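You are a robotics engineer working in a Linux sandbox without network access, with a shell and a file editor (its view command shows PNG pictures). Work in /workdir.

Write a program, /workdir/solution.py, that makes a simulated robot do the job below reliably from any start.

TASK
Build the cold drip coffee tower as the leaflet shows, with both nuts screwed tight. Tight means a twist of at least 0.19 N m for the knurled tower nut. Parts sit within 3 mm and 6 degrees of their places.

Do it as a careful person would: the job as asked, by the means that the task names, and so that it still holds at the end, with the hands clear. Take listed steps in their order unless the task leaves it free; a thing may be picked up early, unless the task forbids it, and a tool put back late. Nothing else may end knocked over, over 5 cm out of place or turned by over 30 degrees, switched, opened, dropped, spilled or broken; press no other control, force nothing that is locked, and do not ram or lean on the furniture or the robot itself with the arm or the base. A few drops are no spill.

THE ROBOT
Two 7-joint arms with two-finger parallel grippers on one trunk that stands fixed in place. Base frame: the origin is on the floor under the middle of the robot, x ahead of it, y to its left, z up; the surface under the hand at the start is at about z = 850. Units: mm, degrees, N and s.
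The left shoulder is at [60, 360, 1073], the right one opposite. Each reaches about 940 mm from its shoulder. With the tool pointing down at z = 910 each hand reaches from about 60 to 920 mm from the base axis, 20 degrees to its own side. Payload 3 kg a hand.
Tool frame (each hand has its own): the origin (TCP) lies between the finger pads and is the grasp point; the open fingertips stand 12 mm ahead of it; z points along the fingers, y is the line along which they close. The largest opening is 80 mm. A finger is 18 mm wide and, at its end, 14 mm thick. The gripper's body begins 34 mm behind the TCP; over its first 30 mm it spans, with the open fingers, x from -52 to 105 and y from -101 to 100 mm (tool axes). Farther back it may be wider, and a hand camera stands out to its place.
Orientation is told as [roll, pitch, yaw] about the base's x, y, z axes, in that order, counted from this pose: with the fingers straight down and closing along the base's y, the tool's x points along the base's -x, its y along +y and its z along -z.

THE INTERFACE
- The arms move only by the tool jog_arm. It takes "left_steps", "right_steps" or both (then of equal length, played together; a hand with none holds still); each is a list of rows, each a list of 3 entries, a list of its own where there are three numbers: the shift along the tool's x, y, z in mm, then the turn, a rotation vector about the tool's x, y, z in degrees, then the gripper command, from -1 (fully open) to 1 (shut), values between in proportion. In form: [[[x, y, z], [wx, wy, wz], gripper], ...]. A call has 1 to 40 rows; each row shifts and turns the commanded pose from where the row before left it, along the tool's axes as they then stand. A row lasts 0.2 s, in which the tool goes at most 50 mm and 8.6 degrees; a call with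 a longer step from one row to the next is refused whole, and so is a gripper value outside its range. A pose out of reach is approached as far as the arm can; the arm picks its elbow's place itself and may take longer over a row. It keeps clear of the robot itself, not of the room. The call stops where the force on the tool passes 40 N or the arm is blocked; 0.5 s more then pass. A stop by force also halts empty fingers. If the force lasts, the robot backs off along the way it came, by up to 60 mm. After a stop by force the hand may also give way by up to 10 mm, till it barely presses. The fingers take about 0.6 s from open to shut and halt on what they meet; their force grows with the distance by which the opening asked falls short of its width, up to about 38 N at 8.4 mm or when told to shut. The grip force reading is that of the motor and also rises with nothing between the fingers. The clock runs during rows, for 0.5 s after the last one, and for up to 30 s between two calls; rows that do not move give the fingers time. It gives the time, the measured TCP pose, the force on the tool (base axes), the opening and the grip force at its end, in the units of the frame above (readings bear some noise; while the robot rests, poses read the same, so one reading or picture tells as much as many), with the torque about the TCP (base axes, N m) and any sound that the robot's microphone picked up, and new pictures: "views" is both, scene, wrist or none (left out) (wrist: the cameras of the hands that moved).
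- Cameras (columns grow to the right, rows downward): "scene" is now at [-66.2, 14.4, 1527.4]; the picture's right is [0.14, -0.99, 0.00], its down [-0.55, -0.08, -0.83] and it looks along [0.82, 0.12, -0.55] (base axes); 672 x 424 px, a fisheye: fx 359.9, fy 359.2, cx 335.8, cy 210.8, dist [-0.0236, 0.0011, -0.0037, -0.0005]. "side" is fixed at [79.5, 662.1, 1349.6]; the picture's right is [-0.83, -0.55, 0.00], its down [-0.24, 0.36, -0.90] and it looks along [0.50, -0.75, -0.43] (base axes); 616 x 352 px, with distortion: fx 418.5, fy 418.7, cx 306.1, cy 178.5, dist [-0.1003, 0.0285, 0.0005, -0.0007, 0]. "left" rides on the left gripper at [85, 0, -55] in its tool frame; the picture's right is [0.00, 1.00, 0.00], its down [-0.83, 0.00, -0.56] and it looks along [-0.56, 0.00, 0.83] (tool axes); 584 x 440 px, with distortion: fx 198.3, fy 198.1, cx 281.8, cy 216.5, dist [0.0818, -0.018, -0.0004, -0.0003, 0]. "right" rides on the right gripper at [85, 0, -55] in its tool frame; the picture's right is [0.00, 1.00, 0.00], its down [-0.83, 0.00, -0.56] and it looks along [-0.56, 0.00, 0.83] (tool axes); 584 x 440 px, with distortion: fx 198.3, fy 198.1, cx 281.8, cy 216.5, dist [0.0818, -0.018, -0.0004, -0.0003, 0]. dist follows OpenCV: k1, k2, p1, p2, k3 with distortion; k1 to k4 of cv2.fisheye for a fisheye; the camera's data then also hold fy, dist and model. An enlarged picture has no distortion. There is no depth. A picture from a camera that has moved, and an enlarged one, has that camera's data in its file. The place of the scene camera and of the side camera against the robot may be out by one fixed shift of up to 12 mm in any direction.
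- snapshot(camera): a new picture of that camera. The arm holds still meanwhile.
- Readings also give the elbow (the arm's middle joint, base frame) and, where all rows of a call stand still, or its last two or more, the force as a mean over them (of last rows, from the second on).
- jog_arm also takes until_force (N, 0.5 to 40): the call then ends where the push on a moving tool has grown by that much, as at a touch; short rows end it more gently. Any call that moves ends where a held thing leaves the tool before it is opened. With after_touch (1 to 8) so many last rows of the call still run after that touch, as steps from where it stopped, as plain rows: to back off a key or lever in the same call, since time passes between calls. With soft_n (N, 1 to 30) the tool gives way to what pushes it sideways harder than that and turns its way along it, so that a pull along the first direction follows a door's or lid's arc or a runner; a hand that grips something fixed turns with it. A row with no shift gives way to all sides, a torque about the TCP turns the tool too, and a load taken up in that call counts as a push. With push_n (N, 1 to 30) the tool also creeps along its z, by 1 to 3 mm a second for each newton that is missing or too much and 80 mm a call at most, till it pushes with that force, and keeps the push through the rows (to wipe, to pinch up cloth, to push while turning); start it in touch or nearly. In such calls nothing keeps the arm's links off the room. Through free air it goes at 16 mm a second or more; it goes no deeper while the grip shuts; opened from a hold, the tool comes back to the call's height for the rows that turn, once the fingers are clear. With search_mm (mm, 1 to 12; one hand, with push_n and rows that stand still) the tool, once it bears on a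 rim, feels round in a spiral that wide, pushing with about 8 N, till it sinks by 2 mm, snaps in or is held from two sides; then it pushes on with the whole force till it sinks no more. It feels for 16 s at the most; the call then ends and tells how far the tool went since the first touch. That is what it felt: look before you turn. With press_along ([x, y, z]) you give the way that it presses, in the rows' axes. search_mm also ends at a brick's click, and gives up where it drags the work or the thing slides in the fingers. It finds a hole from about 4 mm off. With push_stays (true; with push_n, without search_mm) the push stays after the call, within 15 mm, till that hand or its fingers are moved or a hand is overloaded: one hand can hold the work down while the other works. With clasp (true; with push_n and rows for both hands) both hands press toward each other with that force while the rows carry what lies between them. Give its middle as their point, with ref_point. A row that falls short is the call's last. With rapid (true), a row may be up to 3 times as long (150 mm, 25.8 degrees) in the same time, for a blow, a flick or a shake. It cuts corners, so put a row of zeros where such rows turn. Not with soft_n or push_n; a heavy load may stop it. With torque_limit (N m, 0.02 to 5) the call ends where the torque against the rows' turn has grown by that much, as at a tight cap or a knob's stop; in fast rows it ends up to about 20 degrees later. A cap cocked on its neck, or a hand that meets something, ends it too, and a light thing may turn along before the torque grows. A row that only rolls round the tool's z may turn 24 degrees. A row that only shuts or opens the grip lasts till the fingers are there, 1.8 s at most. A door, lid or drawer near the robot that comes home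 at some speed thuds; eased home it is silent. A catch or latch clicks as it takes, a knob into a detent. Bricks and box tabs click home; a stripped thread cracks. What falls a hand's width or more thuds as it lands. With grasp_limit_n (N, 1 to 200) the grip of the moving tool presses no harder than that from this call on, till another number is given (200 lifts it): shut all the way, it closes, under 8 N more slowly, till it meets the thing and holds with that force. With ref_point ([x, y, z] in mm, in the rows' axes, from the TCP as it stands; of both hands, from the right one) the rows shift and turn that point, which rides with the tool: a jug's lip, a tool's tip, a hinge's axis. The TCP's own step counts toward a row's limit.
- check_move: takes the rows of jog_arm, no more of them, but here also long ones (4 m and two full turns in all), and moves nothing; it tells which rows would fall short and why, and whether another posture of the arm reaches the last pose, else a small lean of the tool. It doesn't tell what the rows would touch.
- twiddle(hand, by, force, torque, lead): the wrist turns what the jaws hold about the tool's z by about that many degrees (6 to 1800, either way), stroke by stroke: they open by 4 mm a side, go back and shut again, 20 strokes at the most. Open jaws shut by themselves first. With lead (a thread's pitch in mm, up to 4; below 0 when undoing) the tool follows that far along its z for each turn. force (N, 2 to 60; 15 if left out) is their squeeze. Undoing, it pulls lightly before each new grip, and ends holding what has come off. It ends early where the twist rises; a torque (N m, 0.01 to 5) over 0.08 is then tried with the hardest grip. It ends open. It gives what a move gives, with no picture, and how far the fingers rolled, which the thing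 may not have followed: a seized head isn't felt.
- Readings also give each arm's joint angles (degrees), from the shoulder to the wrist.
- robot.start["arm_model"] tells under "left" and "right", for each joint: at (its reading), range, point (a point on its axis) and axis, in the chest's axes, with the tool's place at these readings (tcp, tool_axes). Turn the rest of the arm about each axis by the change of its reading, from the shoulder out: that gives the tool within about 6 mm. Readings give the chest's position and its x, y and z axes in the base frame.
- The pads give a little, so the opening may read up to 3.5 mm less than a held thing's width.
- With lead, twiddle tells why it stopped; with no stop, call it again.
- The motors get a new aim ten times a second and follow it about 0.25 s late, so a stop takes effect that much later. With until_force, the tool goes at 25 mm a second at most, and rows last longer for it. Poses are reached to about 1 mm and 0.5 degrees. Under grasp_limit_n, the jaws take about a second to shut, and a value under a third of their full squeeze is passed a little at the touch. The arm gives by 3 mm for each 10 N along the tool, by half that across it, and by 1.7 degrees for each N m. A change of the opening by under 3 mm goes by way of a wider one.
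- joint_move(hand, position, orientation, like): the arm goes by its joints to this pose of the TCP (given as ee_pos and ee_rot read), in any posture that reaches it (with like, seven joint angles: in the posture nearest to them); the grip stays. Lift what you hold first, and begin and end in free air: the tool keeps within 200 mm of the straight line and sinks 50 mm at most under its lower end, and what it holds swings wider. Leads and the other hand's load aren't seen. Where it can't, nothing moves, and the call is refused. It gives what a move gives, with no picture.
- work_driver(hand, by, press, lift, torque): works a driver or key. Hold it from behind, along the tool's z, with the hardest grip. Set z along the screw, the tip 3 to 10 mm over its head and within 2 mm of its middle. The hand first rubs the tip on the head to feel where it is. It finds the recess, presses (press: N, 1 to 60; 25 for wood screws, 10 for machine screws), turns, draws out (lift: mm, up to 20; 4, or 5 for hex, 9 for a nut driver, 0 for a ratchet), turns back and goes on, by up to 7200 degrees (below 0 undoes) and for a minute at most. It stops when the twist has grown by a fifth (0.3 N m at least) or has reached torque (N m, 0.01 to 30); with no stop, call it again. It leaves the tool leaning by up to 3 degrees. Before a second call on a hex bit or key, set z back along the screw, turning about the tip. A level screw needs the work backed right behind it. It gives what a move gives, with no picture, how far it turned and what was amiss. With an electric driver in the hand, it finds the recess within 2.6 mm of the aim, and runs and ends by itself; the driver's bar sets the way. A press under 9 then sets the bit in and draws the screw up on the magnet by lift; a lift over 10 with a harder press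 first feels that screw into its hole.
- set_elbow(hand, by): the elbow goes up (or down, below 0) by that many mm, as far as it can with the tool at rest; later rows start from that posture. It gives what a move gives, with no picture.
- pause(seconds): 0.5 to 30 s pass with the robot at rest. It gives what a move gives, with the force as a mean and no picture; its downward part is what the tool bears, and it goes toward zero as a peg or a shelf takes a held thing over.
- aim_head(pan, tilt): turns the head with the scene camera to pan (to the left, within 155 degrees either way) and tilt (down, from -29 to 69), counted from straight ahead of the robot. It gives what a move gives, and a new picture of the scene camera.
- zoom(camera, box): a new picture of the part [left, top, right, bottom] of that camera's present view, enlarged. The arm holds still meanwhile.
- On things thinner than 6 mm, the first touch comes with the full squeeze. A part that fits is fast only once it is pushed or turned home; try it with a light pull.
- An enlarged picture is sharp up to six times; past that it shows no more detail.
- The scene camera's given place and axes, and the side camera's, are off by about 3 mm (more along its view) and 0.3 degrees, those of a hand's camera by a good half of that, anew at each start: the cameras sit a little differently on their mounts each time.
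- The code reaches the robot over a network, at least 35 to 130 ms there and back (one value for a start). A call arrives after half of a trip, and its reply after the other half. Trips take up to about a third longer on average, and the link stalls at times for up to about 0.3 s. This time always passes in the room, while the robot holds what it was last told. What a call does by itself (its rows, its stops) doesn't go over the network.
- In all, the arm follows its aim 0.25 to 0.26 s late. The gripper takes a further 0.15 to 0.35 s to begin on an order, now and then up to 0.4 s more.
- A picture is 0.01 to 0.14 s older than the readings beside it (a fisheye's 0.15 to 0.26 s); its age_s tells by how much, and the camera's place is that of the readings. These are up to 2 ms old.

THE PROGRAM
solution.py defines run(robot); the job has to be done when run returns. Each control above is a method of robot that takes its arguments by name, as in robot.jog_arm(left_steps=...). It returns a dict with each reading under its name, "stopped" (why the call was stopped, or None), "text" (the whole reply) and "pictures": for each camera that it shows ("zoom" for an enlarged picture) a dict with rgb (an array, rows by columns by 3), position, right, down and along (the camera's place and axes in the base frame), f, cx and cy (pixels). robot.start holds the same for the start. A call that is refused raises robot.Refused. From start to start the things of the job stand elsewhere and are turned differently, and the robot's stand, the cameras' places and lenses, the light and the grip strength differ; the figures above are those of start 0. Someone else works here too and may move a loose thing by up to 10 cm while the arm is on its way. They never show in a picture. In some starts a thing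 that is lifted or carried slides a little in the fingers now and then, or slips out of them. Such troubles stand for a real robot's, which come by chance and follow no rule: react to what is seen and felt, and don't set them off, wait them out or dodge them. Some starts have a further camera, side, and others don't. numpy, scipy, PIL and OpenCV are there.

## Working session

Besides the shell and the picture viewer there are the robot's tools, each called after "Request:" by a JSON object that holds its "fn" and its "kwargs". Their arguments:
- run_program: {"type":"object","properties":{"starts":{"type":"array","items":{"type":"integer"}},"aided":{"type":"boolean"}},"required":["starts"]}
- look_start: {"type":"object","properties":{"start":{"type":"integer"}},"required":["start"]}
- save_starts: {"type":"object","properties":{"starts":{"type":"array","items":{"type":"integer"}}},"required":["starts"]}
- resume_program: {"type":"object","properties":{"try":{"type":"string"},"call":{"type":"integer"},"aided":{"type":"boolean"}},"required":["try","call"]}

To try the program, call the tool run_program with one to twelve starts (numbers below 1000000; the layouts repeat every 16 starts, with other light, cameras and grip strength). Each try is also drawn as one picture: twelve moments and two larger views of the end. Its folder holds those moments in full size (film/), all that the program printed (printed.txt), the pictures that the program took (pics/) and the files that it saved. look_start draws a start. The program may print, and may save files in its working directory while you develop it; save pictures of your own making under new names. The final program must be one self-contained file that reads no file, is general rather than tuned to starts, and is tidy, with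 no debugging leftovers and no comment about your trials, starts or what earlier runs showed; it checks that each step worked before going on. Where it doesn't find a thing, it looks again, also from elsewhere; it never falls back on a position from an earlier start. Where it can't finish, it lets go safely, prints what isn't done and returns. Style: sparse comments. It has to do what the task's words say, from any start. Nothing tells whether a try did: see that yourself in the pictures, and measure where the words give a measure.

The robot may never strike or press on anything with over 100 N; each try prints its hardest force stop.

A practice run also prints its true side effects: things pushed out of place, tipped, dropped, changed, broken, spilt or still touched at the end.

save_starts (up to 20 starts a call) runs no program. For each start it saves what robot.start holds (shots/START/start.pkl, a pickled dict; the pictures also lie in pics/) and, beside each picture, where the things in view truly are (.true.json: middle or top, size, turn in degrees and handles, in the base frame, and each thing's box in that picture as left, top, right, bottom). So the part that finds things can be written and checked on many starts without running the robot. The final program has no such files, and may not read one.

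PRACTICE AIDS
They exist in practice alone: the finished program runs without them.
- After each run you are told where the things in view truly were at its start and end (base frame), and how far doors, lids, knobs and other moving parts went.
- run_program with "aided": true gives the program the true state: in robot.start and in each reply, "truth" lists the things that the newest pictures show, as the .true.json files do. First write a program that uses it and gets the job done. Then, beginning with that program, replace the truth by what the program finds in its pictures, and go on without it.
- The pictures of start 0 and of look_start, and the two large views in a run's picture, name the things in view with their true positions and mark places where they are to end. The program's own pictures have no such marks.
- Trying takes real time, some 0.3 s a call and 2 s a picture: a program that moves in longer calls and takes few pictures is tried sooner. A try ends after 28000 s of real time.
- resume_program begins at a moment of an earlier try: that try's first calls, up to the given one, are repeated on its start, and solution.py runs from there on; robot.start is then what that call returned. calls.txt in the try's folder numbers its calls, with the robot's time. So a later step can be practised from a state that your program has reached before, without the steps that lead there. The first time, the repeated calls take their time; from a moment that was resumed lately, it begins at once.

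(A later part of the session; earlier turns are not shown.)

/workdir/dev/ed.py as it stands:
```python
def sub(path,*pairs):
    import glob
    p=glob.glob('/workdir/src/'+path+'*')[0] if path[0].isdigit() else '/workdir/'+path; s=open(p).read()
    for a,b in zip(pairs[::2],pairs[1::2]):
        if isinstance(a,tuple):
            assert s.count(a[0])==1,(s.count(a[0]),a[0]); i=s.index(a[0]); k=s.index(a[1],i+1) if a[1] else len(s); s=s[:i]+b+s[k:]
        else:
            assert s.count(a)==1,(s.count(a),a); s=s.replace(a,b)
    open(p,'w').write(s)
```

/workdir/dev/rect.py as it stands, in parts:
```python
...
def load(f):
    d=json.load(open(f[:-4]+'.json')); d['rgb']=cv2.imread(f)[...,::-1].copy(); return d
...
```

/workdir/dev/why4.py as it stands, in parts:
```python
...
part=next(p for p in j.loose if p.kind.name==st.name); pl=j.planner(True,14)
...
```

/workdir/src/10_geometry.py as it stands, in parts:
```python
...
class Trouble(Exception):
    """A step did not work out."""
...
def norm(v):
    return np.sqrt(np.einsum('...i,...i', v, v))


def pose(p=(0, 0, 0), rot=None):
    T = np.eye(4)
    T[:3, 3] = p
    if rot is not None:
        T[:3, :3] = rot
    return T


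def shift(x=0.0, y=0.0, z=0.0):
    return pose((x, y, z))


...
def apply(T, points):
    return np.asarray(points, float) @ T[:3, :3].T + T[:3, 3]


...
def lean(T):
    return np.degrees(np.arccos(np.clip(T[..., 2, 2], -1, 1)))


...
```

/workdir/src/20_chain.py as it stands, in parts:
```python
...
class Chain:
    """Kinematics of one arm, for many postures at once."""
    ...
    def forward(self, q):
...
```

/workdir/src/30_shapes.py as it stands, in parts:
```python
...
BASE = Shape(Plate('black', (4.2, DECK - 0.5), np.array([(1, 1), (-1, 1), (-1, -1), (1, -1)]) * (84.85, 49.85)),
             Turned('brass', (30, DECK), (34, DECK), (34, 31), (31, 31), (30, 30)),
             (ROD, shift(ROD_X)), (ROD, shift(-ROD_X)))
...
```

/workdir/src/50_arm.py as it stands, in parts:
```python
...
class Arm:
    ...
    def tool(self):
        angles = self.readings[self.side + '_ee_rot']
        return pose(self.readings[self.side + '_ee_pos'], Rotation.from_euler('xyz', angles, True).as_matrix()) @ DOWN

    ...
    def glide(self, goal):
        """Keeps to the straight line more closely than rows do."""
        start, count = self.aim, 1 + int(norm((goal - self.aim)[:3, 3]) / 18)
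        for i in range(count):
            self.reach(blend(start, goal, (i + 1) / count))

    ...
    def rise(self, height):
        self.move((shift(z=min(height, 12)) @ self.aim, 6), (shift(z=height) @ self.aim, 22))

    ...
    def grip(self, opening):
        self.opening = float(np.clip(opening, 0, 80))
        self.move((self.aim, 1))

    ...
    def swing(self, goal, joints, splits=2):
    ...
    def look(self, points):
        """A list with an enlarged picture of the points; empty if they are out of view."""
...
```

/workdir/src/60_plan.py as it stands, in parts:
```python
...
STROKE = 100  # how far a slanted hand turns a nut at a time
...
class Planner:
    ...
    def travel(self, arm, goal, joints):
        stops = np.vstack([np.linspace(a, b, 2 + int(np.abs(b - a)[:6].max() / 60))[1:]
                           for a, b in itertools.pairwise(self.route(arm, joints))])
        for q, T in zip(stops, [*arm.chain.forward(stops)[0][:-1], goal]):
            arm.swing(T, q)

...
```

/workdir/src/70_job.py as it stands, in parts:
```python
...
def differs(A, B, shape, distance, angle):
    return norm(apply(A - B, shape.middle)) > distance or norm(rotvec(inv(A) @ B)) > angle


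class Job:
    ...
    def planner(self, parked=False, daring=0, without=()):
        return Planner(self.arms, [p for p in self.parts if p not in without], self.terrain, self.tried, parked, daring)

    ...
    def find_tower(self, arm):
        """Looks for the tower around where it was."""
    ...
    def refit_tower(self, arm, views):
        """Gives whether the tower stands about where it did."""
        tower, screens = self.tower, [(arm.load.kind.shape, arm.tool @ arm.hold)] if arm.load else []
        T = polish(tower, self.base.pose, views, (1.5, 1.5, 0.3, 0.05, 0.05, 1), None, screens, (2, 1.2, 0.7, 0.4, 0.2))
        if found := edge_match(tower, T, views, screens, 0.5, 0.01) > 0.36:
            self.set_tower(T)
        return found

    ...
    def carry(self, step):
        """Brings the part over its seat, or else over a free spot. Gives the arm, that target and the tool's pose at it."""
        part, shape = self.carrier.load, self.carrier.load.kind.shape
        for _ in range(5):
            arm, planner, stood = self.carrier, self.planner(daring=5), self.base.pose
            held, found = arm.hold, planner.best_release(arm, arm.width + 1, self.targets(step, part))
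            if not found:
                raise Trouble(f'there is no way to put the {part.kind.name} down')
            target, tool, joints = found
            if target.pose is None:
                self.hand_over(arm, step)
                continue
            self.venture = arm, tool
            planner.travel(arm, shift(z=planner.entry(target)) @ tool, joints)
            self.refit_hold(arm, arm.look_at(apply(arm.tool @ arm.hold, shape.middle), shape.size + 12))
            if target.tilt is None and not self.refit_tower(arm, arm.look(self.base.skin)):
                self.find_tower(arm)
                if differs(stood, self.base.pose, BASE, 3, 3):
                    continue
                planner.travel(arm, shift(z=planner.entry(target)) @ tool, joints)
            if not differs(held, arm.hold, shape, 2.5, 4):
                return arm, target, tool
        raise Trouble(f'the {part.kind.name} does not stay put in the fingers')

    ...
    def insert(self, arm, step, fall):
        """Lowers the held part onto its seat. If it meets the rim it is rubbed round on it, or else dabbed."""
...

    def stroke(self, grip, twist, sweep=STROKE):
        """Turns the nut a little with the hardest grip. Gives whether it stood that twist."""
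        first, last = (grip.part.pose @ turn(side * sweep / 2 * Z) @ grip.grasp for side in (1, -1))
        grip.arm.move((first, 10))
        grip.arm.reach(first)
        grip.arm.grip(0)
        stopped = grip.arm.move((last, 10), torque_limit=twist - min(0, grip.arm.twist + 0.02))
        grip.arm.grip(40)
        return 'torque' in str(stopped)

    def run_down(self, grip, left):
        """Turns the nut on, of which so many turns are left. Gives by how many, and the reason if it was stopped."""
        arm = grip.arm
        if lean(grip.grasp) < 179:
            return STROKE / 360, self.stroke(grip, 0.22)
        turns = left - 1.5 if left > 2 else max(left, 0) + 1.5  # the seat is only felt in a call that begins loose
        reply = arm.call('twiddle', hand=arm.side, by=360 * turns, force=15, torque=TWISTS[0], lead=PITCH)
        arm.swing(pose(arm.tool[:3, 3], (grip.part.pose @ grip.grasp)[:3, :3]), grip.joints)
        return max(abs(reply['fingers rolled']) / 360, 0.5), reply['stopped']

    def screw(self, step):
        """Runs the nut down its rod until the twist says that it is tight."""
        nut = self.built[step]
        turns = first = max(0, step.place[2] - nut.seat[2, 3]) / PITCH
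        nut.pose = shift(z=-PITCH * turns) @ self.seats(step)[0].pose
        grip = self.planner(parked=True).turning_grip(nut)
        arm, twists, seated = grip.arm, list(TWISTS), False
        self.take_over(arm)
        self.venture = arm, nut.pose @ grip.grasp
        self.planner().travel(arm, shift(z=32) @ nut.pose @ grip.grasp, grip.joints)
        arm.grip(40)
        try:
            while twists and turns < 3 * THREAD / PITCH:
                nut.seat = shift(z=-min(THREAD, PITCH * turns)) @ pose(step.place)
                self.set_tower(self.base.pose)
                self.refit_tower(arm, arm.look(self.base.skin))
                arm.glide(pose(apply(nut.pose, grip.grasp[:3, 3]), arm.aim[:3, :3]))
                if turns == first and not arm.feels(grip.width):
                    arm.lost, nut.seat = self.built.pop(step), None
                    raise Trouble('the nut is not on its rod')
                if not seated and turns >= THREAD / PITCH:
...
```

```bash
cd /workdir; cat > /tmp/tw.py <<'E'
import re,glob,sys
for f in sorted(glob.glob('runs/0[34]*_start*/log.txt')):
    L=open(f).read().split('\n')
    for i,l in enumerate(L):
        if 'TEXT' in l and 'fingers rolled' in l:
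            prev=L[i-1]
            side='left' if ' twidd l' in prev else 'right'
            m=re.search(side+r'_joint angles: (\[[^\]]*\])',l)
            st=re.search(r"\('stopped', (.{0,40})",l).group(1)
            nx=[x for x in L[i+1:i+5] if 'refit_tower' in x and '<' in x]
            print(f.split('/')[1],l.split()[0],side[0],m.group(1) if m else None,st[:25],re.sub(' +',' ',nx[0])[20:90] if nx else '')
E
python3 /tmp/tw.py | grep -E "^(035|040)" | cut -c1-190
```

```text
035_start305 509 l [7.1, 32.9, 29.8, 69.5, -15.5, 81.5, -181.0] None), ('t', 720.4), ('fi ower 0.1s True d[0.07 0.16 0.06] r[0. 0.01 0.32] [627.1 26.6 849. ] le
035_start305 513 l [21.6, 30.0, 8.5, 70.5, -4.5, 79.5, -46.7] None), ('t', 775.0), ('fi ower 0.1s True d[-0.13 0.66 0.07] r[ 0.02 0.02 -0.05] [627. 27.3 849. 
035_start305 517 l [11.8, 31.4, 22.6, 70.6, -11.9, 79.9, -146.8] 'the twist at the wrist r 
035_start305 556 r None None), ('t', 941.0), ('fi ower 0.1s True d[-0.05 0.12 0.07] r[-0.03 0.03 0.05] [627.5 25.8 849.1
035_start305 560 r None None), ('t', 995.4), ('fi ower 0.1s True d[-0.05 -0.41 0. ] r[-0.01 0.03 0.04] [627.5 25.4 849.1
035_start305 564 r None 'the twist at the wrist r 
035_start306 521 l [11.9, 33.7, 32.2, 68.9, -17.5, 82.3, -184.8] None), ('t', 743.6), ('fi ower 0.1s True d[-0.15 0.2 0.17] r[ 0.03 -0.02 0.03] [712.7 -44.4 849.
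035_start306 525 l [27.3, 30.3, 8.8, 69.8, -3.9, 80.2, -30.6] None), ('t', 797.6), ('fi ower 0.1s True d[ 0.05 -0.14 0.09] r[ 0. -0.02 -0.14] [712.7 -44.6 849
035_start306 529 l [13.8, 32.0, 28.4, 71.0, -15.1, 80.0, -153.4] None), ('t', 868.0), ('fi ower 0.1s True d[-0.35 0.04 -0.09] r[-0.01 0.01 -0.03] [712.4 -44.5 84
035_start307 524 r None None), ('t', 717.3), ('fi ower 0.1s True d[-0.13 -0.09 0.18] r[-0. -0. -0.] [621. -64.1 849.6] l
035_start307 528 r None None), ('t', 772.0), ('fi ower 0.1s True d[-0.11 0.27 0.03] r[-0. 0. 0.02] [620.9 -63.9 849.6] l
035_start307 532 r None 'it turns too hard, or th ower 0.1s True d[0.16 0.07 0.02] r[ 0. -0. -0.17] [621. -63.8 849.6] l
035_start307 599 l [10.1, 20.5, 36.1, 89.2, -12.9, 74.0, -189.2] None), ('t', 980.2), ('fi ower 0.1s True d[-0.01 -0.05 -0.03] r[ 0.01 0.01 -0.01] [620.4 -62.9 8
035_start307 603 l [25.5, 18.2, 17.5, 89.1, -5.8, 73.7, -82.2] None), ('t', 1015.6), ('f tower 0.1s True d[-0.12 -0.35 -0.09] r[-0.01 0.02 0.03] [620.3 -63.2 8
035_start307 607 l [22.9, 18.4, 20.4, 89.5, -7.0, 73.4, -70.1] 'it turns too hard, or th tower 0.1s True d[-0.23 -0.12 -0.07] r[-0.02 -0.01 -0.58] [620.1 -63.3
035_start310 513 l [7.7, 18.4, 32.4, 90.5, -10.2, 74.6, -181.6] None), ('t', 700.6), ('fi ower 0.1s True d[-0.6 0.95 -0.07] r[0.02 0.03 0.26] [647.4 -9.1 849.8]
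035_start310 517 l [24.3, 16.0, 12.5, 91.5, -3.2, 73.1, -49.9] None), ('t', 737.0), ('fi ower 0.1s True d[-0.1 0.14 0.03] r[ 0.02 0.03 -0.15] [647.3 -9. 849.8]
035_start310 521 l [24.2, 15.4, 12.5, 92.8, -3.3, 71.7, -15.9] 'the twist at the wrist r 
035_start310 562 r None None), ('t', 921.8), ('fi ower 0.1s True d[0.33 0. 0.28] r[-0.04 -0.02 0.01] [646.9 -8.3 850.3] 
035_start310 566 r None None), ('t', 967.9), ('fi ower 0.1s True d[ 0.2 -0.03 -0.15] r[ 0. -0.03 -0.01] [647.1 -8.4 850.
035_start310 570 r None 'the twist at the wrist r 
035_start311 537 l [8.5, 26.8, 35.1, 80.4, -15.4, 77.1, -183.9] None), ('t', 739.9), ('fi ower 0.1s True d[-0.68 -0.29 -0.06] r[-0. -0. -0.2] [611.3 25.2 849.2]
035_start311 541 l [26.5, 24.0, 11.4, 79.8, -4.6, 76.8, -59.3] None), ('t', 776.3), ('fi ower 0.1s True d[ 0.47 -0.25 0.11] r[-0. -0. -0.22] [611.7 25. 849.3] 
035_start311 545 l [20.7, 24.6, 19.2, 80.1, -8.9, 76.8, -77.7] 'the twist at the wrist r 
035_start311 590 l [6.2, 10.4, 21.8, 99.7, -3.6, 70.6, -189.4] None), ('t', 979.3), ('fi ower 0.1s True d[-0.37 0.06 -0.05] r[-0. 0.02 0.07] [611.7 25.6 849.3]
035_start311 594 l [13.3, 9.7, 14.1, 100.2, -2.4, 70.0, -109.5] None), ('t', 1027.8), ('f tower 0.1s True d[ 0.19 -0.18 0.16] r[ 0.01 -0.01 -0.02] [611.9 25.4 8
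035_start311 598 l [13.2, 9.9, 14.3, 100.3, -2.5, 70.2, -113.8] 'the twist at the wrist r 
035_start312 566 r None None), ('t', 793.3), ('fi ower 0.1s True d[-0.26 0.04 0.16] r[-0.02 0.03 -0.05] [617. 30.7 849.9
035_start312 570 r None None), ('t', 836.6), ('fi ower 0.1s True d[ 0.35 -0.33 -0.14] r[-0.01 -0.01 -0.17] [617.3 30.4 8
035_start312 574 r None 'the twist at the wrist r 
035_start312 617 l [2.8, 12.3, 25.3, 97.5, -6.1, 71.9, -182.6] None), ('t', 1016.4), ('f tower 0.1s True d[ 0.02 0.29 -0.02] r[-0.01 0.04 0.01] [617.3 30.6 849
035_start312 621 l [13.3, 11.7, 13.4, 97.6, -2.4, 71.5, -52.1] None), ('t', 1053.2), ('f tower 0.1s True d[-0.13 -0.07 0.09] r[ 0.01 0.03 -0.07] [617.2 30.5 84
035_start312 625 l [13.2, 11.6, 13.7, 98.0, -3.1, 71.1, -55.5] 'it turns too hard, or th tower 0.1s True d[-0.05 0.19 -0.24] r[-0.02 0.02 0.01] [617.2 30.7 848
035_start313 508 l [13.5, 34.2, 37.1, 70.0, -20.7, 82.5, -186.6] None), ('t', 721.1), ('fi ower 0.1s True d[-0.12 -0.63 -0.01] r[ 0.02 0.01 -0.43] [618.6 -17.5 8
035_start313 512 l [31.6, 29.2, 9.3, 71.9, -3.7, 79.0, -35.0] None), ('t', 767.9), ('fi ower 0.1s True d[ 0.7 -0.72 -0.21] r[ 0.01 -0.02 -0.26] [619.3 -18.2 8
035_start313 516 l [22.1, 30.6, 23.2, 71.9, -11.6, 79.9, -121.9] 'it turns too hard, or th ower 0.1s True d[-0.85 0.21 0.06] r[ 0.01 0.03 -0.94] [618.5 -18. 848.
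035_start313 560 l [5.3, 18.6, 28.3, 89.8, -9.6, 74.3, -186.4] None), ('t', 940.0), ('fi ower 0.1s True d[-0.12 0.33 -0. ] r[ 0.02 -0.01 0.12] [618.4 -18.3 848
035_start313 564 l [21.5, 16.5, 8.6, 90.7, -1.7, 72.9, -31.5] None), ('t', 993.6), ('fi ower 0.1s True d[-0.18 0.39 -0.11] r[ 0. -0.01 0.01] [618.2 -17.9 848.
035_start313 568 l [17.1, 17.0, 14.0, 90.6, -4.2, 72.9, -45.4] 'the twist at the wrist r 
035_start314 545 l [8.8, 30.4, 35.5, 75.2, -17.6, 79.5, -189.6] None), ('t', 746.2), ('fi ower 0.1s True d[-0.46 -0.29 0.12] r[-0. -0.05 -0.17] [642.2 26.8 848.
035_start314 549 l [16.8, 28.0, 23.7, 76.1, -10.9, 77.9, -133.6] None), ('t', 792.6), ('fi ower 0.1s True d[ 0.19 -0.02 0.17] r[ 0. -0.02 -0.23] [642.4 26.8 848.
035_start314 553 l [17.8, 28.1, 22.7, 75.7, -10.9, 78.2, -123.1] 'it turns too hard, or th ower 0.1s True d[ 0.31 -0.3 -0.07] r[ 0. -0.01 -0.65] [642.7 26.5 848.
035_start314 612 l [-0.4, 19.4, 29.7, 89.0, -9.8, 74.3, -189.5] None), ('t', 966.5), ('fi ower 0.1s True d[-0.45 -0.01 -0.03] r[ 0.02 0.03 -0.22] [642.6 26.3 84
035_start314 616 l [12.2, 17.8, 14.5, 89.3, -4.1, 73.5, -72.9] None), ('t', 1012.1), ('f tower 0.1s True d[-0.4 0.3 -0.02] r[ 0.01 0.01 -0. ] [642.2 26.6 848.9
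035_start314 620 l [15.5, 17.6, 10.6, 89.7, -3.4, 73.1, -28.2] 'the twist at the wrist r 
035_start315 521 l [10.6, 40.6, 29.4, 56.9, -18.9, 86.1, -185.2] None), ('t', 702.3), ('fi ower 0.1s True d[0.17 0.22 0.06] r[ 0.02 0. -0.22] [653.5 26.6 849.8] 
035_start315 525 l [24.2, 38.8, 5.2, 55.8, -2.9, 85.9, -31.2] None), ('t', 757.0), ('fi ower 0.1s True d[ 0.17 0.15 -0.12] r[0.01 0. 0.05] [653.7 26.8 849.7] 
035_start315 529 l [17.5, 39.2, 17.0, 56.7, -10.8, 85.4, -120.0] 'the twist at the wrist r 
035_start315 568 r None None), ('t', 918.9), ('fi ower 0.1s True d[ 0.26 -0.05 -0.03] r[-0.02 0. -0.1 ] [654.2 26.4 849.
035_start315 572 r None None), ('t', 963.7), ('fi ower 0.1s True d[-0.48 0.23 -0.16] r[0. 0.02 0.08] [653.7 26.6 849.7] 
035_start315 576 r None 'the twist at the wrist r 
035_start317 499 l [10.3, 13.0, 26.9, 96.9, -6.8, 71.4, -183.0] None), ('t', 655.6), ('fi ower 0.1s True d[0.11 0.08 0.01] r[0.03 0.02 0.09] [629.3 38.7 849.9] 
035_start317 503 l [18.0, 12.6, 18.0, 96.5, -4.0, 72.0, -111.1] None), ('t', 701.0), ('fi ower 0.1s True d[-0.31 0.11 0.12] r[0.01 0.02 0.19] [629. 38.8 850. ] 
035_start317 507 l [21.7, 12.2, 13.9, 97.1, -3.1, 71.1, -38.5] 'the twist at the wrist r 
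035_start317 544 l [1.4, 27.4, 31.3, 78.4, -14.1, 77.3, -184.7] None), ('t', 871.3), ('fi ower 0.1s True d[-0.2 -0.03 0. ] r[ 0.03 -0. -0.13] [628.7 38.4 850.1]
035_start317 548 l [8.0, 26.8, 22.8, 77.4, -10.6, 78.0, -146.6] None), ('t', 917.3), ('fi ower 0.1s True d[ 0.17 0.19 -0.14] r[0.01 0. 0.16] [628.9 38.6 850. ] 
035_start317 552 l [11.7, 25.8, 17.6, 78.3, -8.3, 76.9, -112.0] 'the twist at the wrist r 
040_start514 519 l [10.9, 33.0, 32.9, 70.5, -17.4, 80.6, -184.4] None), ('t', 732.1), ('fi ower 0.1s True d[-0.49 -0.59 -0.27] r[-0.04 0.01 -0.07] [712.3 -45.1 8
040_start514 523 l [17.2, 32.2, 24.0, 69.2, -12.9, 81.3, -145.1] None), ('t', 776.2), ('fi ower 0.1s True d[0.08 0.07 0.04] r[-0.03 -0.01 0.05] [712.4 -45. 849.6
040_start514 527 l [24.1, 30.9, 13.9, 69.7, -7.9, 80.5, -63.6] 'the twist at the wrist r 
040_start515 510 r None None), ('t', 724.9), ('fi ower 0.1s True d[ 0. -0.27 0.07] r[-0.01 -0. -0.02] [620.8 -63.3 849.7
040_start515 514 r None None), ('t', 770.4), ('fi ower 0.1s True d[ 0.06 0.03 -0.01] r[-0.01 0.01 0.06] [620.8 -63.3 849
040_start515 518 r None 'it turns too hard, or th ower 0.1s True d[-0.02 -0.16 0.06] r[-0.01 0. -0.02] [620.8 -63.4 849.
040_start515 593 l [10.1, 20.5, 36.2, 89.2, -13.1, 74.3, -189.2] None), ('t', 1002.1), ('f tower 0.1s True d[-0.29 0.6 0.18] r[0.04 0. 0.15] [620.7 -62.4 849.7] 
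040_start515 597 l [26.6, 18.0, 16.0, 89.0, -5.1, 73.9, -54.1] None), ('t', 1048.2), ('f tower 0.1s True d[-0.41 -0.16 -0.15] r[-0.01 0.02 0.31] [620.3 -62.6 8
040_start515 601 l [21.2, 18.5, 22.4, 89.4, -7.4, 73.5, -105.2] 'it turns too hard, or th tower 0.1s True d[-0.04 0.22 -0.03] r[ 0.01 -0.01 -0.22] [620.3 -62.4 
040_start518 538 l [7.6, 17.9, 32.3, 91.4, -10.3, 73.4, -181.7] None), ('t', 822.2), ('fi ower 0.1s True d[-0.33 0.07 0.02] r[-0. 0.02 0.36] [647.5 -9.4 850. ] 
040_start518 542 l [11.3, 17.3, 27.9, 91.8, -8.8, 72.8, -181.9] None), ('t', 859.7), ('fi ower 0.1s True d[-0.09 0.08 -0.12] r[-0.02 0.01 -0.05] [647.4 -9.3 849
040_start518 546 l [21.5, 16.5, 16.0, 91.5, -5.1, 73.2, -40.1] 'it turns too hard, or th ower 0.1s True d[-0.59 -0.67 0.15] r[-0.01 0. -0.17] [646.9 -10. 850. 
040_start518 649 r None None), ('t', 1158.9), ('f tower 0.1s True d[-0.04 -0.16 0.07] r[-0.06 0.03 0.02] [647.5 -9.5 849
040_start518 653 r None None), ('t', 1205.6), ('f tower 0.1s True d[ 0.5 -0.1 -0.17] r[-0.03 0.02 0.02] [648. -9.6 849.7
040_start518 657 r None 'it turns too hard, or th tower 0.1s True d[ 0.05 0.36 -0.3 ] r[ 0.01 0. -0.36] [648.1 -9.2 849.
040_start519 498 l [8.5, 26.8, 35.1, 80.5, -15.5, 76.6, -183.1] None), ('t', 663.7), ('fi ower 0.1s True d[ 0.04 -0.1 0.05] r[-0. 0. 0.07] [612.6 25.9 848.8] le
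040_start519 502 l [21.2, 24.8, 18.5, 79.7, -8.1, 77.0, -86.8] None), ('t', 710.9), ('fi ower 0.1s True d[ 0.21 -0.15 0.11] r[-0. -0. -0.03] [612.9 25.7 848.9]
040_start519 506 l [19.1, 24.9, 21.2, 80.3, -9.3, 76.4, -107.7] 'the twist at the wrist r 
040_start519 560 l [6.6, 10.0, 21.3, 100.1, -3.6, 70.1, -182.9] None), ('t', 891.0), ('fi ower 0.1s True d[ 0.15 -0.49 -0.14] r[ 0. -0. 0.04] [612.9 25.4 849.1]
040_start519 564 l [11.7, 9.9, 16.0, 100.0, -3.1, 70.2, -143.4] None), ('t', 938.7), ('fi ower 0.1s True d[-0.22 0.17 -0.02] r[ 0.01 -0. -0.14] [612.6 25.6 849.
040_start519 568 l [16.2, 9.9, 11.0, 100.1, -2.2, 70.3, -33.8] 'the twist at the wrist r 
040_start520 573 l [7.0, 26.3, 36.4, 81.5, -15.5, 76.6, -188.6] None), ('t', 810.6), ('fi 
040_start520 586 r None None), ('t', 893.8), ('st ower 0.1s True d[ 0.14 -0.41 0.28] r[-0.04 0.01 -0.11] [617. 30.3 849.
040_start520 590 r None 'the twist at the wrist r 
040_start520 630 l [4.3, 12.4, 23.5, 97.3, -5.2, 71.6, -188.7] None), ('t', 1038.9), ('s tower 0.1s True d[ 0.11 0.02 -0.04] r[ 0.02 -0.03 0.05] [617.1 30.1 84
040_start520 634 l [12.8, 11.6, 14.0, 97.9, -2.8, 70.8, -94.2] None), ('t', 1082.9), ('s tower 0.1s True d[-0.35 0.01 -0.06] r[ 0.02 -0.01 0.07] [616.7 30.1 84
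040_start520 638 l [16.0, 11.4, 10.4, 98.3, -2.0, 70.4, -47.6] 'the twist at the wrist r 
040_start521 529 l [12.8, 33.9, 37.6, 70.6, -20.2, 81.9, -186.6] None), ('t', 776.2), ('fi ower 0.1s True d[ 0.52 -0.14 0.23] r[ 0.03 0.08 -0.23] [619. -16.8 848
040_start521 533 l [17.3, 32.1, 30.3, 71.3, -15.9, 80.8, -167.9] None), ('t', 813.9), ('fi ower 0.1s True d[-0.7 -0.27 -0.12] r[-0.01 0.03 0.06] [618.3 -17. 848.
040_start521 537 l [24.4, 30.2, 19.7, 72.0, -9.6, 79.5, -98.6] 'the twist at the wrist r 
040_start521 574 l [5.8, 18.1, 27.5, 90.5, -9.0, 73.8, -186.5] None), ('t', 982.1), ('fi ower 0.1s True d[-0.28 -0.08 0.28] r[ 0. -0.03 0.35] [618.2 -17.7 848.
040_start521 578 l [19.8, 16.4, 10.5, 91.1, -2.0, 72.8, -30.0] None), ('t', 1037.0), ('f tower 0.1s True d[ 0.52 0.41 -0.07] r[ 0.01 -0.01 -0.12] [618.8 -17.3 
040_start521 582 l [19.1, 16.2, 11.4, 91.7, -2.8, 71.8, -36.1] 'the twist at the wrist r 
040_start522 516 l [9.3, 30.8, 35.2, 74.3, -17.8, 80.1, -185.0] None), ('t', 720.9), ('fi ower 0.1s True d[ 0.38 -0.04 0.07] r[-0. 0. 0.01] [643.3 26.5 848.6] l
040_start522 520 l [19.9, 28.4, 20.0, 74.4, -10.0, 79.2, -109.0] None), ('t', 766.5), ('fi ower 0.1s True d[ 0.02 -0.81 -0.04] r[0. 0. 0.15] [643.3 25.7 848.6] l
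040_start522 524 l [17.5, 28.5, 23.1, 75.4, -11.1, 78.3, -124.1] 'the twist at the wrist r 
040_start522 561 l [0.0, 19.1, 29.4, 89.2, -10.4, 74.3, -188.3] None), ('t', 926.9), ('fi ower 0.1s True d[-0.36 0.56 0.06] r[ 0.02 0.02 -0.33] [641.9 27. 849.3
040_start522 565 l [4.4, 18.7, 24.1, 89.0, -8.3, 74.5, -184.3] None), ('t', 962.8), ('fi ower 0.1s True d[ 0.14 0.13 -0.07] r[0.01 0.01 0.08] [642. 27.1 849.2]
040_start522 569 l [10.8, 18.1, 16.4, 89.2, -5.9, 73.9, -88.9] 'the twist at the wrist r 
040_start523 563 l [9.7, 42.2, 32.5, 55.1, -21.8, 88.0, -195.0] None), ('t', 766.6), ('fi ower 0.1s False d[0. 0. 0.] r[-0. -0. -0.] [653.1 26.2 849.2] lean 0.1
040_start523 567 l [30.3, 36.2, -5.6, 60.1, 3.4, 84.0, -24.0] 'the jaws are shut, and h ower 0.1s False d[0. 0. 0.] r[-0. -0. -0.] [653.1 26.2 849.2] lean 0.1
040_start523 740 l [2.6, 23.2, 34.1, 84.8, -13.9, 76.0, -184.3] None), ('t', 1104.1), ('f tower 0.1s False d[0. 0. 0.] r[-0. 0. 0.] [698.8 15.2 849.6] lean 0.0 
040_start523 744 l [34.1, 20.6, -4.9, 84.6, 1.9, 74.9, 16.6] 'the jaws are shut, and h tower 0.1s False d[0. 0. 0.] r[-0. 0. 0.] [698.8 15.2 849.6] lean 0.0 
040_start525 512 l [10.6, 13.0, 26.5, 96.6, -6.4, 71.6, -183.7] None), ('t', 684.7), ('fi ower 0.1s True d[-0.22 -0.16 0.09] r[0.04 0.03 0.07] [629.8 38.1 850.4
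040_start525 516 l [22.3, 12.6, 13.3, 96.1, -3.2, 72.4, -62.6] None), ('t', 731.2), ('fi ower 0.1s True d[ 0.2 0.08 -0.07] r[ 0.02 0.01 -0.07] [630. 38.2 850.3
040_start525 520 l [22.5, 12.2, 12.9, 97.1, -2.5, 71.0, -26.1] 'the twist at the wrist r 
040_start525 557 l [2.4, 28.4, 30.9, 76.5, -14.9, 79.3, -184.1] None), ('t', 917.0), ('fi ower 0.1s True d[ 0.47 -0.03 -0.11] r[ 0.02 -0.03 -0.19] [630. 38.2 85
040_start525 561 l [15.3, 25.7, 13.1, 77.6, -6.1, 77.5, -85.9] None), ('t', 963.1), ('fi ower 0.1s True d[-0.14 -0.22 -0.16] r[ 0.01 -0. -0.09] [629.9 38. 850.
040_start525 565 l [8.0, 26.6, 22.9, 77.8, -11.0, 77.4, -127.5] None), ('t', 1044.6), ('f tower 0.1s True d[ 0.38 0.7 -0.12] r[ 0. 0. -0.87] [630.2 38.7 849.9] 
040_start526 566 r None None), ('t', 821.5), ('fi ower 0.1s True d[-0.41 -0.36 0.28] r[-0.03 -0.01 0.25] [668.3 -6.3 850
040_start526 570 r None None), ('t', 869.4), ('fi ower 0.1s True d[-0.07 -0.14 0.17] r[-0.02 -0. -0.02] [668.2 -6.5 850.
040_start526 574 r None None), ('t', 954.9), ('fi ower 0.1s True d[-0.55 -0.43 -0.03] r[-0.01 -0.03 -0.66] [667.7 -6.9 8
040_start526 625 l [-0.2, 27.1, 35.3, 79.7, -16.0, 78.4, -192.0] None), ('t', 1084.3), ('f tower 0.1s True d[-0. 0.03 -0.26] r[ 0.01 0. -0.1 ] [667.4 -6.7 849.7]
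040_start526 629 l [6.1, 24.9, 26.3, 80.9, -11.3, 76.7, -169.4] None), ('t', 1112.0), ('f tower 0.1s True d[-0.16 0.15 -0.06] r[-0. 0.04 0.04] [667.2 -6.5 849.6
040_start526 633 l [10.7, 24.3, 20.1, 80.8, -8.3, 76.3, -100.7] None), ('t', 1187.4), ('f tower 0.1s True d[ 0.21 0.28 -0.14] r[ 0. -0.02 -0.13] [667.4 -6.2 849
```

```bash
cd /workdir; W=220 dev/lg 040_start520 570 590; cat > /tmp/dv.py <<'E'
import pickle,sys,numpy as np
sys.path.insert(0,'/workdir/keep')
import importlib; S=importlib.import_module('solution_039')
st=pickle.load(open('/workdir/runs/040_start523/start.pkl','rb'))
c=S.Chain(st,'left')
for a,b in (([9.7,42.2,32.5,55.1,-21.8,88,-195],[30.3,36.2,-5.6,60.1,3.4,84,-24]),([2.6, 23.2, 34.1, 84.8, -13.9, 76.0, -184.3],[34.1, 20.6, -4.9, 84.6, 1.9, 74.9, 16.6]),([10.6, 40.6, 29.4, 56.9, -18.9, 86.1, -185.2],[24.2, 38.8, 5.2, 55.8, -2.9, 85.9, -31.2])):
    q=np.linspace(a,b,9); T=c.forward(q)[0]
    print((T[:,:3,3]-T[0,:3,3]).round(1).tolist()); print(S.lean(T).round(1))
E
python3 /tmp/dv.py
cat > /tmp/tw2.py <<'E'
import re,glob,sys
for f in sorted(glob.glob('runs/0[34][05]_start*/log.txt')):
    L=open(f).read().split('\n'); o=[]
    for i,l in enumerate(L):
        if 'TEXT' in l and 'fingers rolled' in l:
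            nx=[x for x in L[i+1:i+3] if ' joint ' in x]
            y=lambda s: float(re.findall(r'\[[^\]]*\]',s)[1].strip('[]').replace(',',' ').split()[2])
            if nx: o.append('%.1f(%d)'%(float(nx[0].split()[1])-float(l.split()[1]),(y(nx[0])-y(L[i-1]))%360))
    print(f.split('/')[1],' '.join(o))
E
python3 /tmp/tw2.py
```

```text
 570 742.5 . joint l 0 [615.1 -31.8 1117.8] [-0.1 0.1 -61.5] F [-0.1 0.3 -0.5] T [0.02 0.01 0.01] w 40.3 
 571 743.7 . jog_a l 1 [615.2 -31.8 1117.8] [-0.2 0.1 -61.4] F [0.5 -0.8 0.8] T [0.01 0.01 0.02] w 25.2 
 572 744.8 . jog_a l 1 [615.2 -31.9 1117.8] [-0.2 0.1 -61.4] F [-0.1 -0.3 -0.1] T [0.01 -0.06 0.0] w 40.2 
 573 810.6 . twidd l 0 {'by': np.float64(1524.510942144803)} [614.5 -31.7 1114.0] [0.0 0.7 127.5] F [-0.4 -0.4 -0.1] T [-0.01 0.0 -0.01] w 39.4 
 573 810.6 TEXT [('stopped' None) ('t' 810.6) ('fingers rolled' 1070.0) ('strokes' 7)] t: 810.6 | left_ee_pos: [614.5 -31.7 1114.0] | left_ee_rot: [0.0 0.7 127.5] | left_ft_force: [-0.4 -0.4 -0.1] | left_mean force: [-0.
 574 813.3 . joint l 0 [614.3 -32.8 1105.5] [-1.4 -0.1 -157.3] F [-0.8 -0.5 1.2] T [-0.04 0.01 0.03] w 39.4 stopped (left hand): the force on the tool passed its limit at 40 N (the readings are from after the stop); the 
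 575 814.1 . jog_a l 1 [614.4 -32.7 1105.6] [-1.4 -0.1 -157.4] F [-0.1 -0.4 0.3] T [0.0 -0.03 0.0] w 39.4 
 576 815.7 . jog_a l 5 [615.3 -33.2 1151.5] [-1.3 -0.1 -157.4] F [0.1 -0.1 -0.3] T [0.0 -0.03 -0.01] w 39.4 
 576 815.7 ! screw Trouble('the left arm was stopped: stopped (left hand): the force on the tool passed its limit at 40 N (the readings are from after the stop); the commanded pose is now the measured one')
 576 815.7 > recover E192 ('step' 11 'nut')
 576 815.7 < recover 
 576 815.7 > screw E193 ('step' 11 'nut')
 577 817.7 . joint l 0 [567.5 287.1 1264.1] [0.7 6.6 -78.9] F [-0.5 0.2 -0.6] T [0.01 0.02 0.02] w 39.4 
 578 819.8 . joint l 0 [359.7 480.3 1290.1] [-0.1 -0.2 0.0] F [0.1 0.0 -0.2] T [0.0 -0.01 0.02] w 39.4 
 579 822.9 . joint r 0 [614.9 -32.9 1149.3] [0.0 -0.2 58.2] F [-1.1 -1.1 -0.5] T [0.01 0.01 0.02] w 40.8 
 580 824.4 . jog_a r 1 [614.3 -32.0 1149.4] [0.0 -0.2 58.2] F [0.3 0.2 0.7] T [0.02 0.01 -0.02] w 40.8 
 581 824.4 < refit_tower True d[0.15 0.26 0.25] r[-0.07 0.01 -0.25] [616.9 30.7 849.5] lean 0.1 yaw -92.1
 582 825.5 . joint r 0 [614.5 -31.8 1133.4] [0.0 -0.2 58.2] F [0.3 0.0 -0.6] T [-0.01 -0.03 -0.03] w 40.8 
 583 826.3 . joint r 0 [614.3 -32.1 1117.3] [0.0 -0.2 58.2] F [1.0 0.1 1.4] T [0.0 -0.03 0.01] w 40.8 
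 584 827.5 . jog_a r 1 [615.0 -31.4 1117.5] [0.0 -0.2 58.2] F [-0.2 -0.4 0.2] T [0.02 0.05 0.03] w 25.2 
 585 828.7 . jog_a r 1 [615.0 -31.4 1117.5] [0.0 -0.2 58.2] F [1.0 -0.8 -0.6] T [-0.01 0.01 0.0] w 39.9 
 586 893.8 . twidd r 0 {'by': np.float64(1524.510942144803)} [614.6 -31.7 1113.5] [0.5 -0.1 -72.6] F [0.2 -0.5 0.4] T [-0.02 -0.01 0.01] w 39.3 
 586 893.8 TEXT [('stopped' None) ('t' 893.8) ('stops so far' '1 the hardest at 40 N') ('fingers rolled' 1030.0) ('strokes' 7)] t: 893.8 | left_ee_pos: [359.9 480.2 1290.1] | left_ee_rot: [-0.1 -0.1 -0.1] | left_ft_force
 587 897.7 . joint r 0 [614.5 -31.8 1113.2] [0.2 0.1 57.9] F [-0.6 -0.5 -0.2] T [0.02 0.03 0.03] w 39.3 
 588 897.7 < refit_tower True d[0.14 -0.41 0.28] r[-0.04 0.01 -0.11] [617. 30.3 849.8] lean 0.1 yaw -92.2
 589 898.7 . joint r 0 [614.5 -31.6 1114.6] [0.2 0.1 57.8] F [0.0 0.2 -0.6] T [-0.03 0.02 0.03] w 39.3 
 590 926.5 . twidd r 0 {'by': np.float64(494.51094214480327)} [614.2 -32.1 1113.9] [0.1 0.2 36.9] F [-0.5 0.4 1.2] T [0.02 0.02 -0.03] w 40.3 the twist at the wrist rose to the torque asked for 
 590 926.5 TEXT [('stopped' 'the twist at the wrist rose to the torque asked for') ('t' 926.5) ('stops so far' '1 the hardest at 40 N') ('fingers rolled' 197.0) ('strokes' 4)] t: 926.5 | left_ee_pos: [359.9 480.2 1290.1]
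[[0.0, 0.0, 0.0], [-2.3, -1.6, -6.6], [-4.0, -2.2, -11.4], [-5.1, -1.9, -14.4], [-5.6, -0.9, -15.5], [-5.6, 0.9, -14.7], [-5.1, 3.2, -12.0], [-4.3, 6.0, -7.5], [-3.0, 9.3, -1.1]]
[179.3 178.8 178.3 178.  177.9 178.1 178.4 179.  179.8]
[[0.0, 0.0, 0.0], [-0.4, -1.0, -5.7], [-0.6, -1.7, -9.9], [-0.7, -2.2, -12.5], [-0.7, -2.6, -13.5], [-0.5, -2.9, -13.0], [-0.2, -3.1, -10.9], [0.1, -3.3, -7.4], [0.5, -3.5, -2.5]]
[179.3 179.2 178.9 178.7 178.6 178.7 179.  179.4 179.9]
[[0.0, 0.0, 0.0], [-0.3, -0.2, -3.0], [-0.5, -0.2, -5.3], [-0.5, -0.2, -6.7], [-0.5, -0.1, -7.4], [-0.4, 0.0, -7.3], [-0.2, 0.2, -6.4], [0.0, 0.3, -4.8], [0.3, 0.5, -2.4]]
[179.5 179.9 179.7 179.5 179.3 179.3 179.3 179.4 179.5]
030_start0 
030_start10 
030_start11 
030_start13 
030_start14 
030_start2 
030_start5 
030_start9 
035_start305 2.2(70) 2.5(290) 1.5(34) 2.7(80) 2.7(280) 2.7(80)
035_start306 2.5(80) 2.7(279) 1.7(48)
035_start307 2.6(80) 2.6(280) 1.0(8) 4.3(160) 1.9(49) 1.5(37)
035_start310 4.8(180) 1.8(44) 1.2(10) 3.6(120) 1.4(21) 1.6(320)
035_start311 3.9(141) 1.2(10) 1.5(31) 3.8(131) 2.0(51) 2.1(55)
035_start312 2.7(80) 2.2(293) 1.6(34) 5.6(210) 2.6(77) 2.6(81)
035_start313 4.6(170) 1.2(9) 3.0(100) 2.6(80) 2.7(280) 2.4(295)
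035_start314 3.3(119) 2.0(60) 1.8(49) 4.1(150) 1.4(30) 1.2(345)
035_start315 2.5(80) 2.6(280) 1.1(12) 2.8(90) 1.4(329) 1.1(354)
035_start317 3.0(100) 1.4(26) 1.8(313) 3.2(110) 2.3(70) 1.5(35)
040_start514 2.5(80) 1.6(38) 1.9(314)
040_start515 2.9(90) 2.9(90) 1.5(28) 4.4(160) 1.2(20) 2.4(73)
040_start518 4.9(180) 4.9(180) 1.6(36) 3.7(120) 2.4(60) 1.8(42)
040_start519 3.9(140) 1.6(40) 2.1(62) 4.1(110) 2.4(70) 1.7(320)
040_start520 2.7(75) 3.9(130) 1.3(20) 2.6(79) 1.2(344) 2.3(296)
040_start521 4.5(170) 4.1(149) 2.5(77) 2.8(80) 2.7(280) 2.6(286)
040_start522 3.6(130) 1.9(50) 2.2(66) 4.1(150) 4.1(145) 1.9(48)
040_start523 4.9(181) 0.9(0) 5.5(209) 0.9(0)
040_start525 3.0(100) 1.3(337) 2.2(300) 3.2(110) 1.1(7) 1.8(51)
040_start526 3.7(122) 2.2(61) 1.8(37) 5.5(211) 5.0(186) 3.4(115)
```

```bash
cd /workdir; cat > /tmp/e.py <<'E'
exec(open('/workdir/dev/ed.py').read())
sub('70', '''    def stroke(self, grip, twist, sweep=STROKE):
''', '''    def straddle(self, grip):
        """Brings the open fingers round the nut, from above unless they are there already."""
        arm, nut, stood = grip.arm, grip.part, self.base.pose
        above = shift(z=32) @ nut.pose @ grip.grasp
        if norm(arm.tool[:3, 3] - apply(nut.pose, grip.grasp[:3, 3])) > 15:
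            self.planner().travel(arm, above, grip.joints)
            arm.grip(40)
        if not self.refit_tower(arm, arm.look(self.base.skin)):
            arm.rise(45)
            self.find_tower(arm)
            if differs(stood, self.base.pose, BASE, 3, 3):
                raise Trouble('the tower has moved')
            self.planner().travel(arm, above, grip.joints)
        arm.glide(pose(apply(nut.pose, grip.grasp[:3, 3]), arm.aim[:3, :3]))

    def stroke(self, grip, twist, sweep=STROKE):
''', '''        grip.arm.grip(0)
        stopped =''', '''        grip.arm.grip(0)
        if abs(grip.arm.width - grip.width) > 4:
            raise Trouble('the fingers missed the nut')
        stopped =''', '''        arm.swing(pose(arm.tool[:3, 3], (grip.part.pose @ grip.grasp)[:3, :3]), grip.joints)
''', '''        arm.grip(40)
        arm.rise(32)
''', '''        self.planner().travel(arm, shift(z=32) @ nut.pose @ grip.grasp, grip.joints)
        arm.grip(40)
        try:
''', '''        try:
''', '''                self.refit_tower(arm, arm.look(self.base.skin))
                arm.glide(pose(apply(nut.pose, grip.grasp[:3, 3]), arm.aim[:3, :3]))
''', '''                self.straddle(grip)
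''')
E
python3 /tmp/e.py; sed -n '/screwing a nut down/,/the whole/p' src/70_job.py; cat dev/why4.py | head -30; grep -n "^NUT\|^ROD_TOP\|ROD_TOP =" src/*.py
cat > /tmp/tw3.py <<'E'
import re,glob,sys
ws=[]
for f in sorted(glob.glob('runs/0[234]*_start*/log.txt')):
    L=open(f).read().split('\n'); ins=False; n=bad=0
    for i,l in enumerate(L):
        if '> screw' in l: ins=True
        if '< screw' in l or '! screw' in l: ins=False
        if ins and '< refit_tower' in l:
            n+=1; bad+='False' in l
        if ins and 'torque_limit' in l:
            m=re.search(r' w +([\d.]+)',L[i-1])
            if m and '523' not in f: ws.append(float(m.group(1)))
    if bad: print(f,n,bad)
print(len(ws),sorted(ws)[:10],sorted(ws)[-10:])
E
python3 /tmp/tw3.py
```

```text
    # ------------------------------------------------------------ screwing a nut down

    def straddle(self, grip):
        """Brings the open fingers round the nut, from above unless they are there already."""
        arm, nut, stood = grip.arm, grip.part, self.base.pose
        above = shift(z=32) @ nut.pose @ grip.grasp
        if norm(arm.tool[:3, 3] - apply(nut.pose, grip.grasp[:3, 3])) > 15:
            self.planner().travel(arm, above, grip.joints)
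            arm.grip(40)
        if not self.refit_tower(arm, arm.look(self.base.skin)):
            arm.rise(45)
            self.find_tower(arm)
            if differs(stood, self.base.pose, BASE, 3, 3):
                raise Trouble('the tower has moved')
            self.planner().travel(arm, above, grip.joints)
        arm.glide(pose(apply(nut.pose, grip.grasp[:3, 3]), arm.aim[:3, :3]))

    def stroke(self, grip, twist, sweep=STROKE):
        """Turns the nut a little with the hardest grip. Gives whether it stood that twist."""
        first, last = (grip.part.pose @ turn(side * sweep / 2 * Z) @ grip.grasp for side in (1, -1))
        grip.arm.move((first, 10))
        grip.arm.reach(first)
        grip.arm.grip(0)
        if abs(grip.arm.width - grip.width) > 4:
            raise Trouble('the fingers missed the nut')
        stopped = grip.arm.move((last, 10), torque_limit=twist - min(0, grip.arm.twist + 0.02))
        grip.arm.grip(40)
        return 'torque' in str(stopped)

    def run_down(self, grip, left):
        """Turns the nut on, of which so many turns are left. Gives by how many, and the reason if it was stopped."""
        arm = grip.arm
        if lean(grip.grasp) < 179:
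            return STROKE / 360, self.stroke(grip, 0.22)
        turns = left - 1.5 if left > 2 else max(left, 0) + 1.5  # the seat is only felt in a call that begins loose
        reply = arm.call('twiddle', hand=arm.side, by=360 * turns, force=15, torque=TWISTS[0], lead=PITCH)
        arm.grip(40)
        arm.rise(32)
        return max(abs(reply['fingers rolled']) / 360, 0.5), reply['stopped']

    def screw(self, step):
        """Runs the nut down its rod until the twist says that it is tight."""
        nut = self.built[step]
        turns = first = max(0, step.place[2] - nut.seat[2, 3]) / PITCH
        nut.pose = shift(z=-PITCH * turns) @ self.seats(step)[0].pose
        grip = self.planner(parked=True).turning_grip(nut)
        arm, twists, seated = grip.arm, list(TWISTS), False
        self.take_over(arm)
        self.venture = arm, nut.pose @ grip.grasp
        try:
            while twists and turns < 3 * THREAD / PITCH:
                nut.seat = shift(z=-min(THREAD, PITCH * turns)) @ pose(step.place)
                self.set_tower(self.base.pose)
                self.straddle(grip)
                if turns == first and not arm.feels(grip.width):
                    arm.lost, nut.seat = self.built.pop(step), None
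                    raise Trouble('the nut is not on its rod')
                if not seated and turns >= THREAD / PITCH:
                    seated = self.stroke(grip, SEATED)
                sweep = STROKE - 15 * (len(twists) % 4)  # so that the pads meet the knurl differently each time
                if seated and self.stroke(grip, twists.pop(0), sweep):
                    return
                if not seated:
                    more, seated = self.run_down(grip, THREAD / PITCH - turns)
                    turns += more
                    if 'rose to the torque' in str(seated):
                        return
            if not seated:
                raise Trouble('the nut does not run down its rod')
            print('The fingers slip on a seated nut before the full twist is felt: it may not be tight.')
        finally:
            arm.grip(40)
            arm.rise(45)

    # ------------------------------------------------------------ the whole
exec(open('/workdir/dev/off.py').read())
R=Rec(sys.argv[1]); e=int(sys.argv[2]); j=R.job(e); st=STEPS[R.E[e]['args'][0][1]]
part=next(p for p in j.loose if p.kind.name==st.name); pl=j.planner(True,14)
print(part.kind.grips)
spin=heading(part.pose[2,:3])*(lean(part.pose)>8)
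for width,height in part.kind.grips[:2]:
  for pitch in (-90,-75,-60,-45,-30,30,45,60,75,90):
    grasp=turn(spin*Z)@shift(z=height)@turn(pitch*Y)@DOWN@shift(z=-3); tools=part.pose@SPINS@grasp
    ways=[tools@shift(z=-b) for b in (15,40,80)]+[shift(z=50)@tools]
    hc=pl.hand_cost(tools,pl.opening(width),ways,as_balls(part.skin),pl.balls(part))
    line=f'{height} {pitch}: hand ok {np.isfinite(hc).sum()}'
    for a,(c,_) in zip(j.arms,pl.pick_costs(j.arms,part,SPINS@grasp,width)):
        idx,q=a.chain.postures(tools)
        line+=f' | {a.side} reach {sorted(set(idx.tolist()))} both {sorted(set(i for i in idx.tolist() if np.isfinite(hc[i])))} pick {np.flatnonzero(np.isfinite(c))}'
        for i in sorted(set(i for i in idx.tolist() if np.isfinite(hc[i])))[:3]:
            qq=q[idx==i][:2]; o=[]
            for T in (tools[i],pl.stand_off(part,tools[i]),shift(z=pl.lift(part))@tools[i]):
                q2,ok=a.chain.solve(qq,np.tile(T,(len(qq),1,1))); o.append((ok*1,a.chain.slack(q2).round(),a.chain.arm_gap(q2,pl.bulk(a,part),pl.level+20).round()))
            if len(sys.argv)>3: print('     ',a.side,i,*[' '.join(map(str,x))+' |' for x in o])
    print(line)
src/30_shapes.py:151:NUT = Shape(Turned('brass', (5.4, 0), (12.7, 0), (12.9, 16.4), (11, 18.6), (0, 18.6), (0, 16), (4.4, 16), (4.4, 1.1)))
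runs/040_start523/log.txt 40 38
256 [24.6, 24.6, 24.6, 24.7, 24.7, 24.7, 24.7, 24.7, 24.8, 24.8] [25.7, 25.7, 25.7, 25.7, 25.7, 25.7, 25.8, 25.8, 25.9, 25.9]
```

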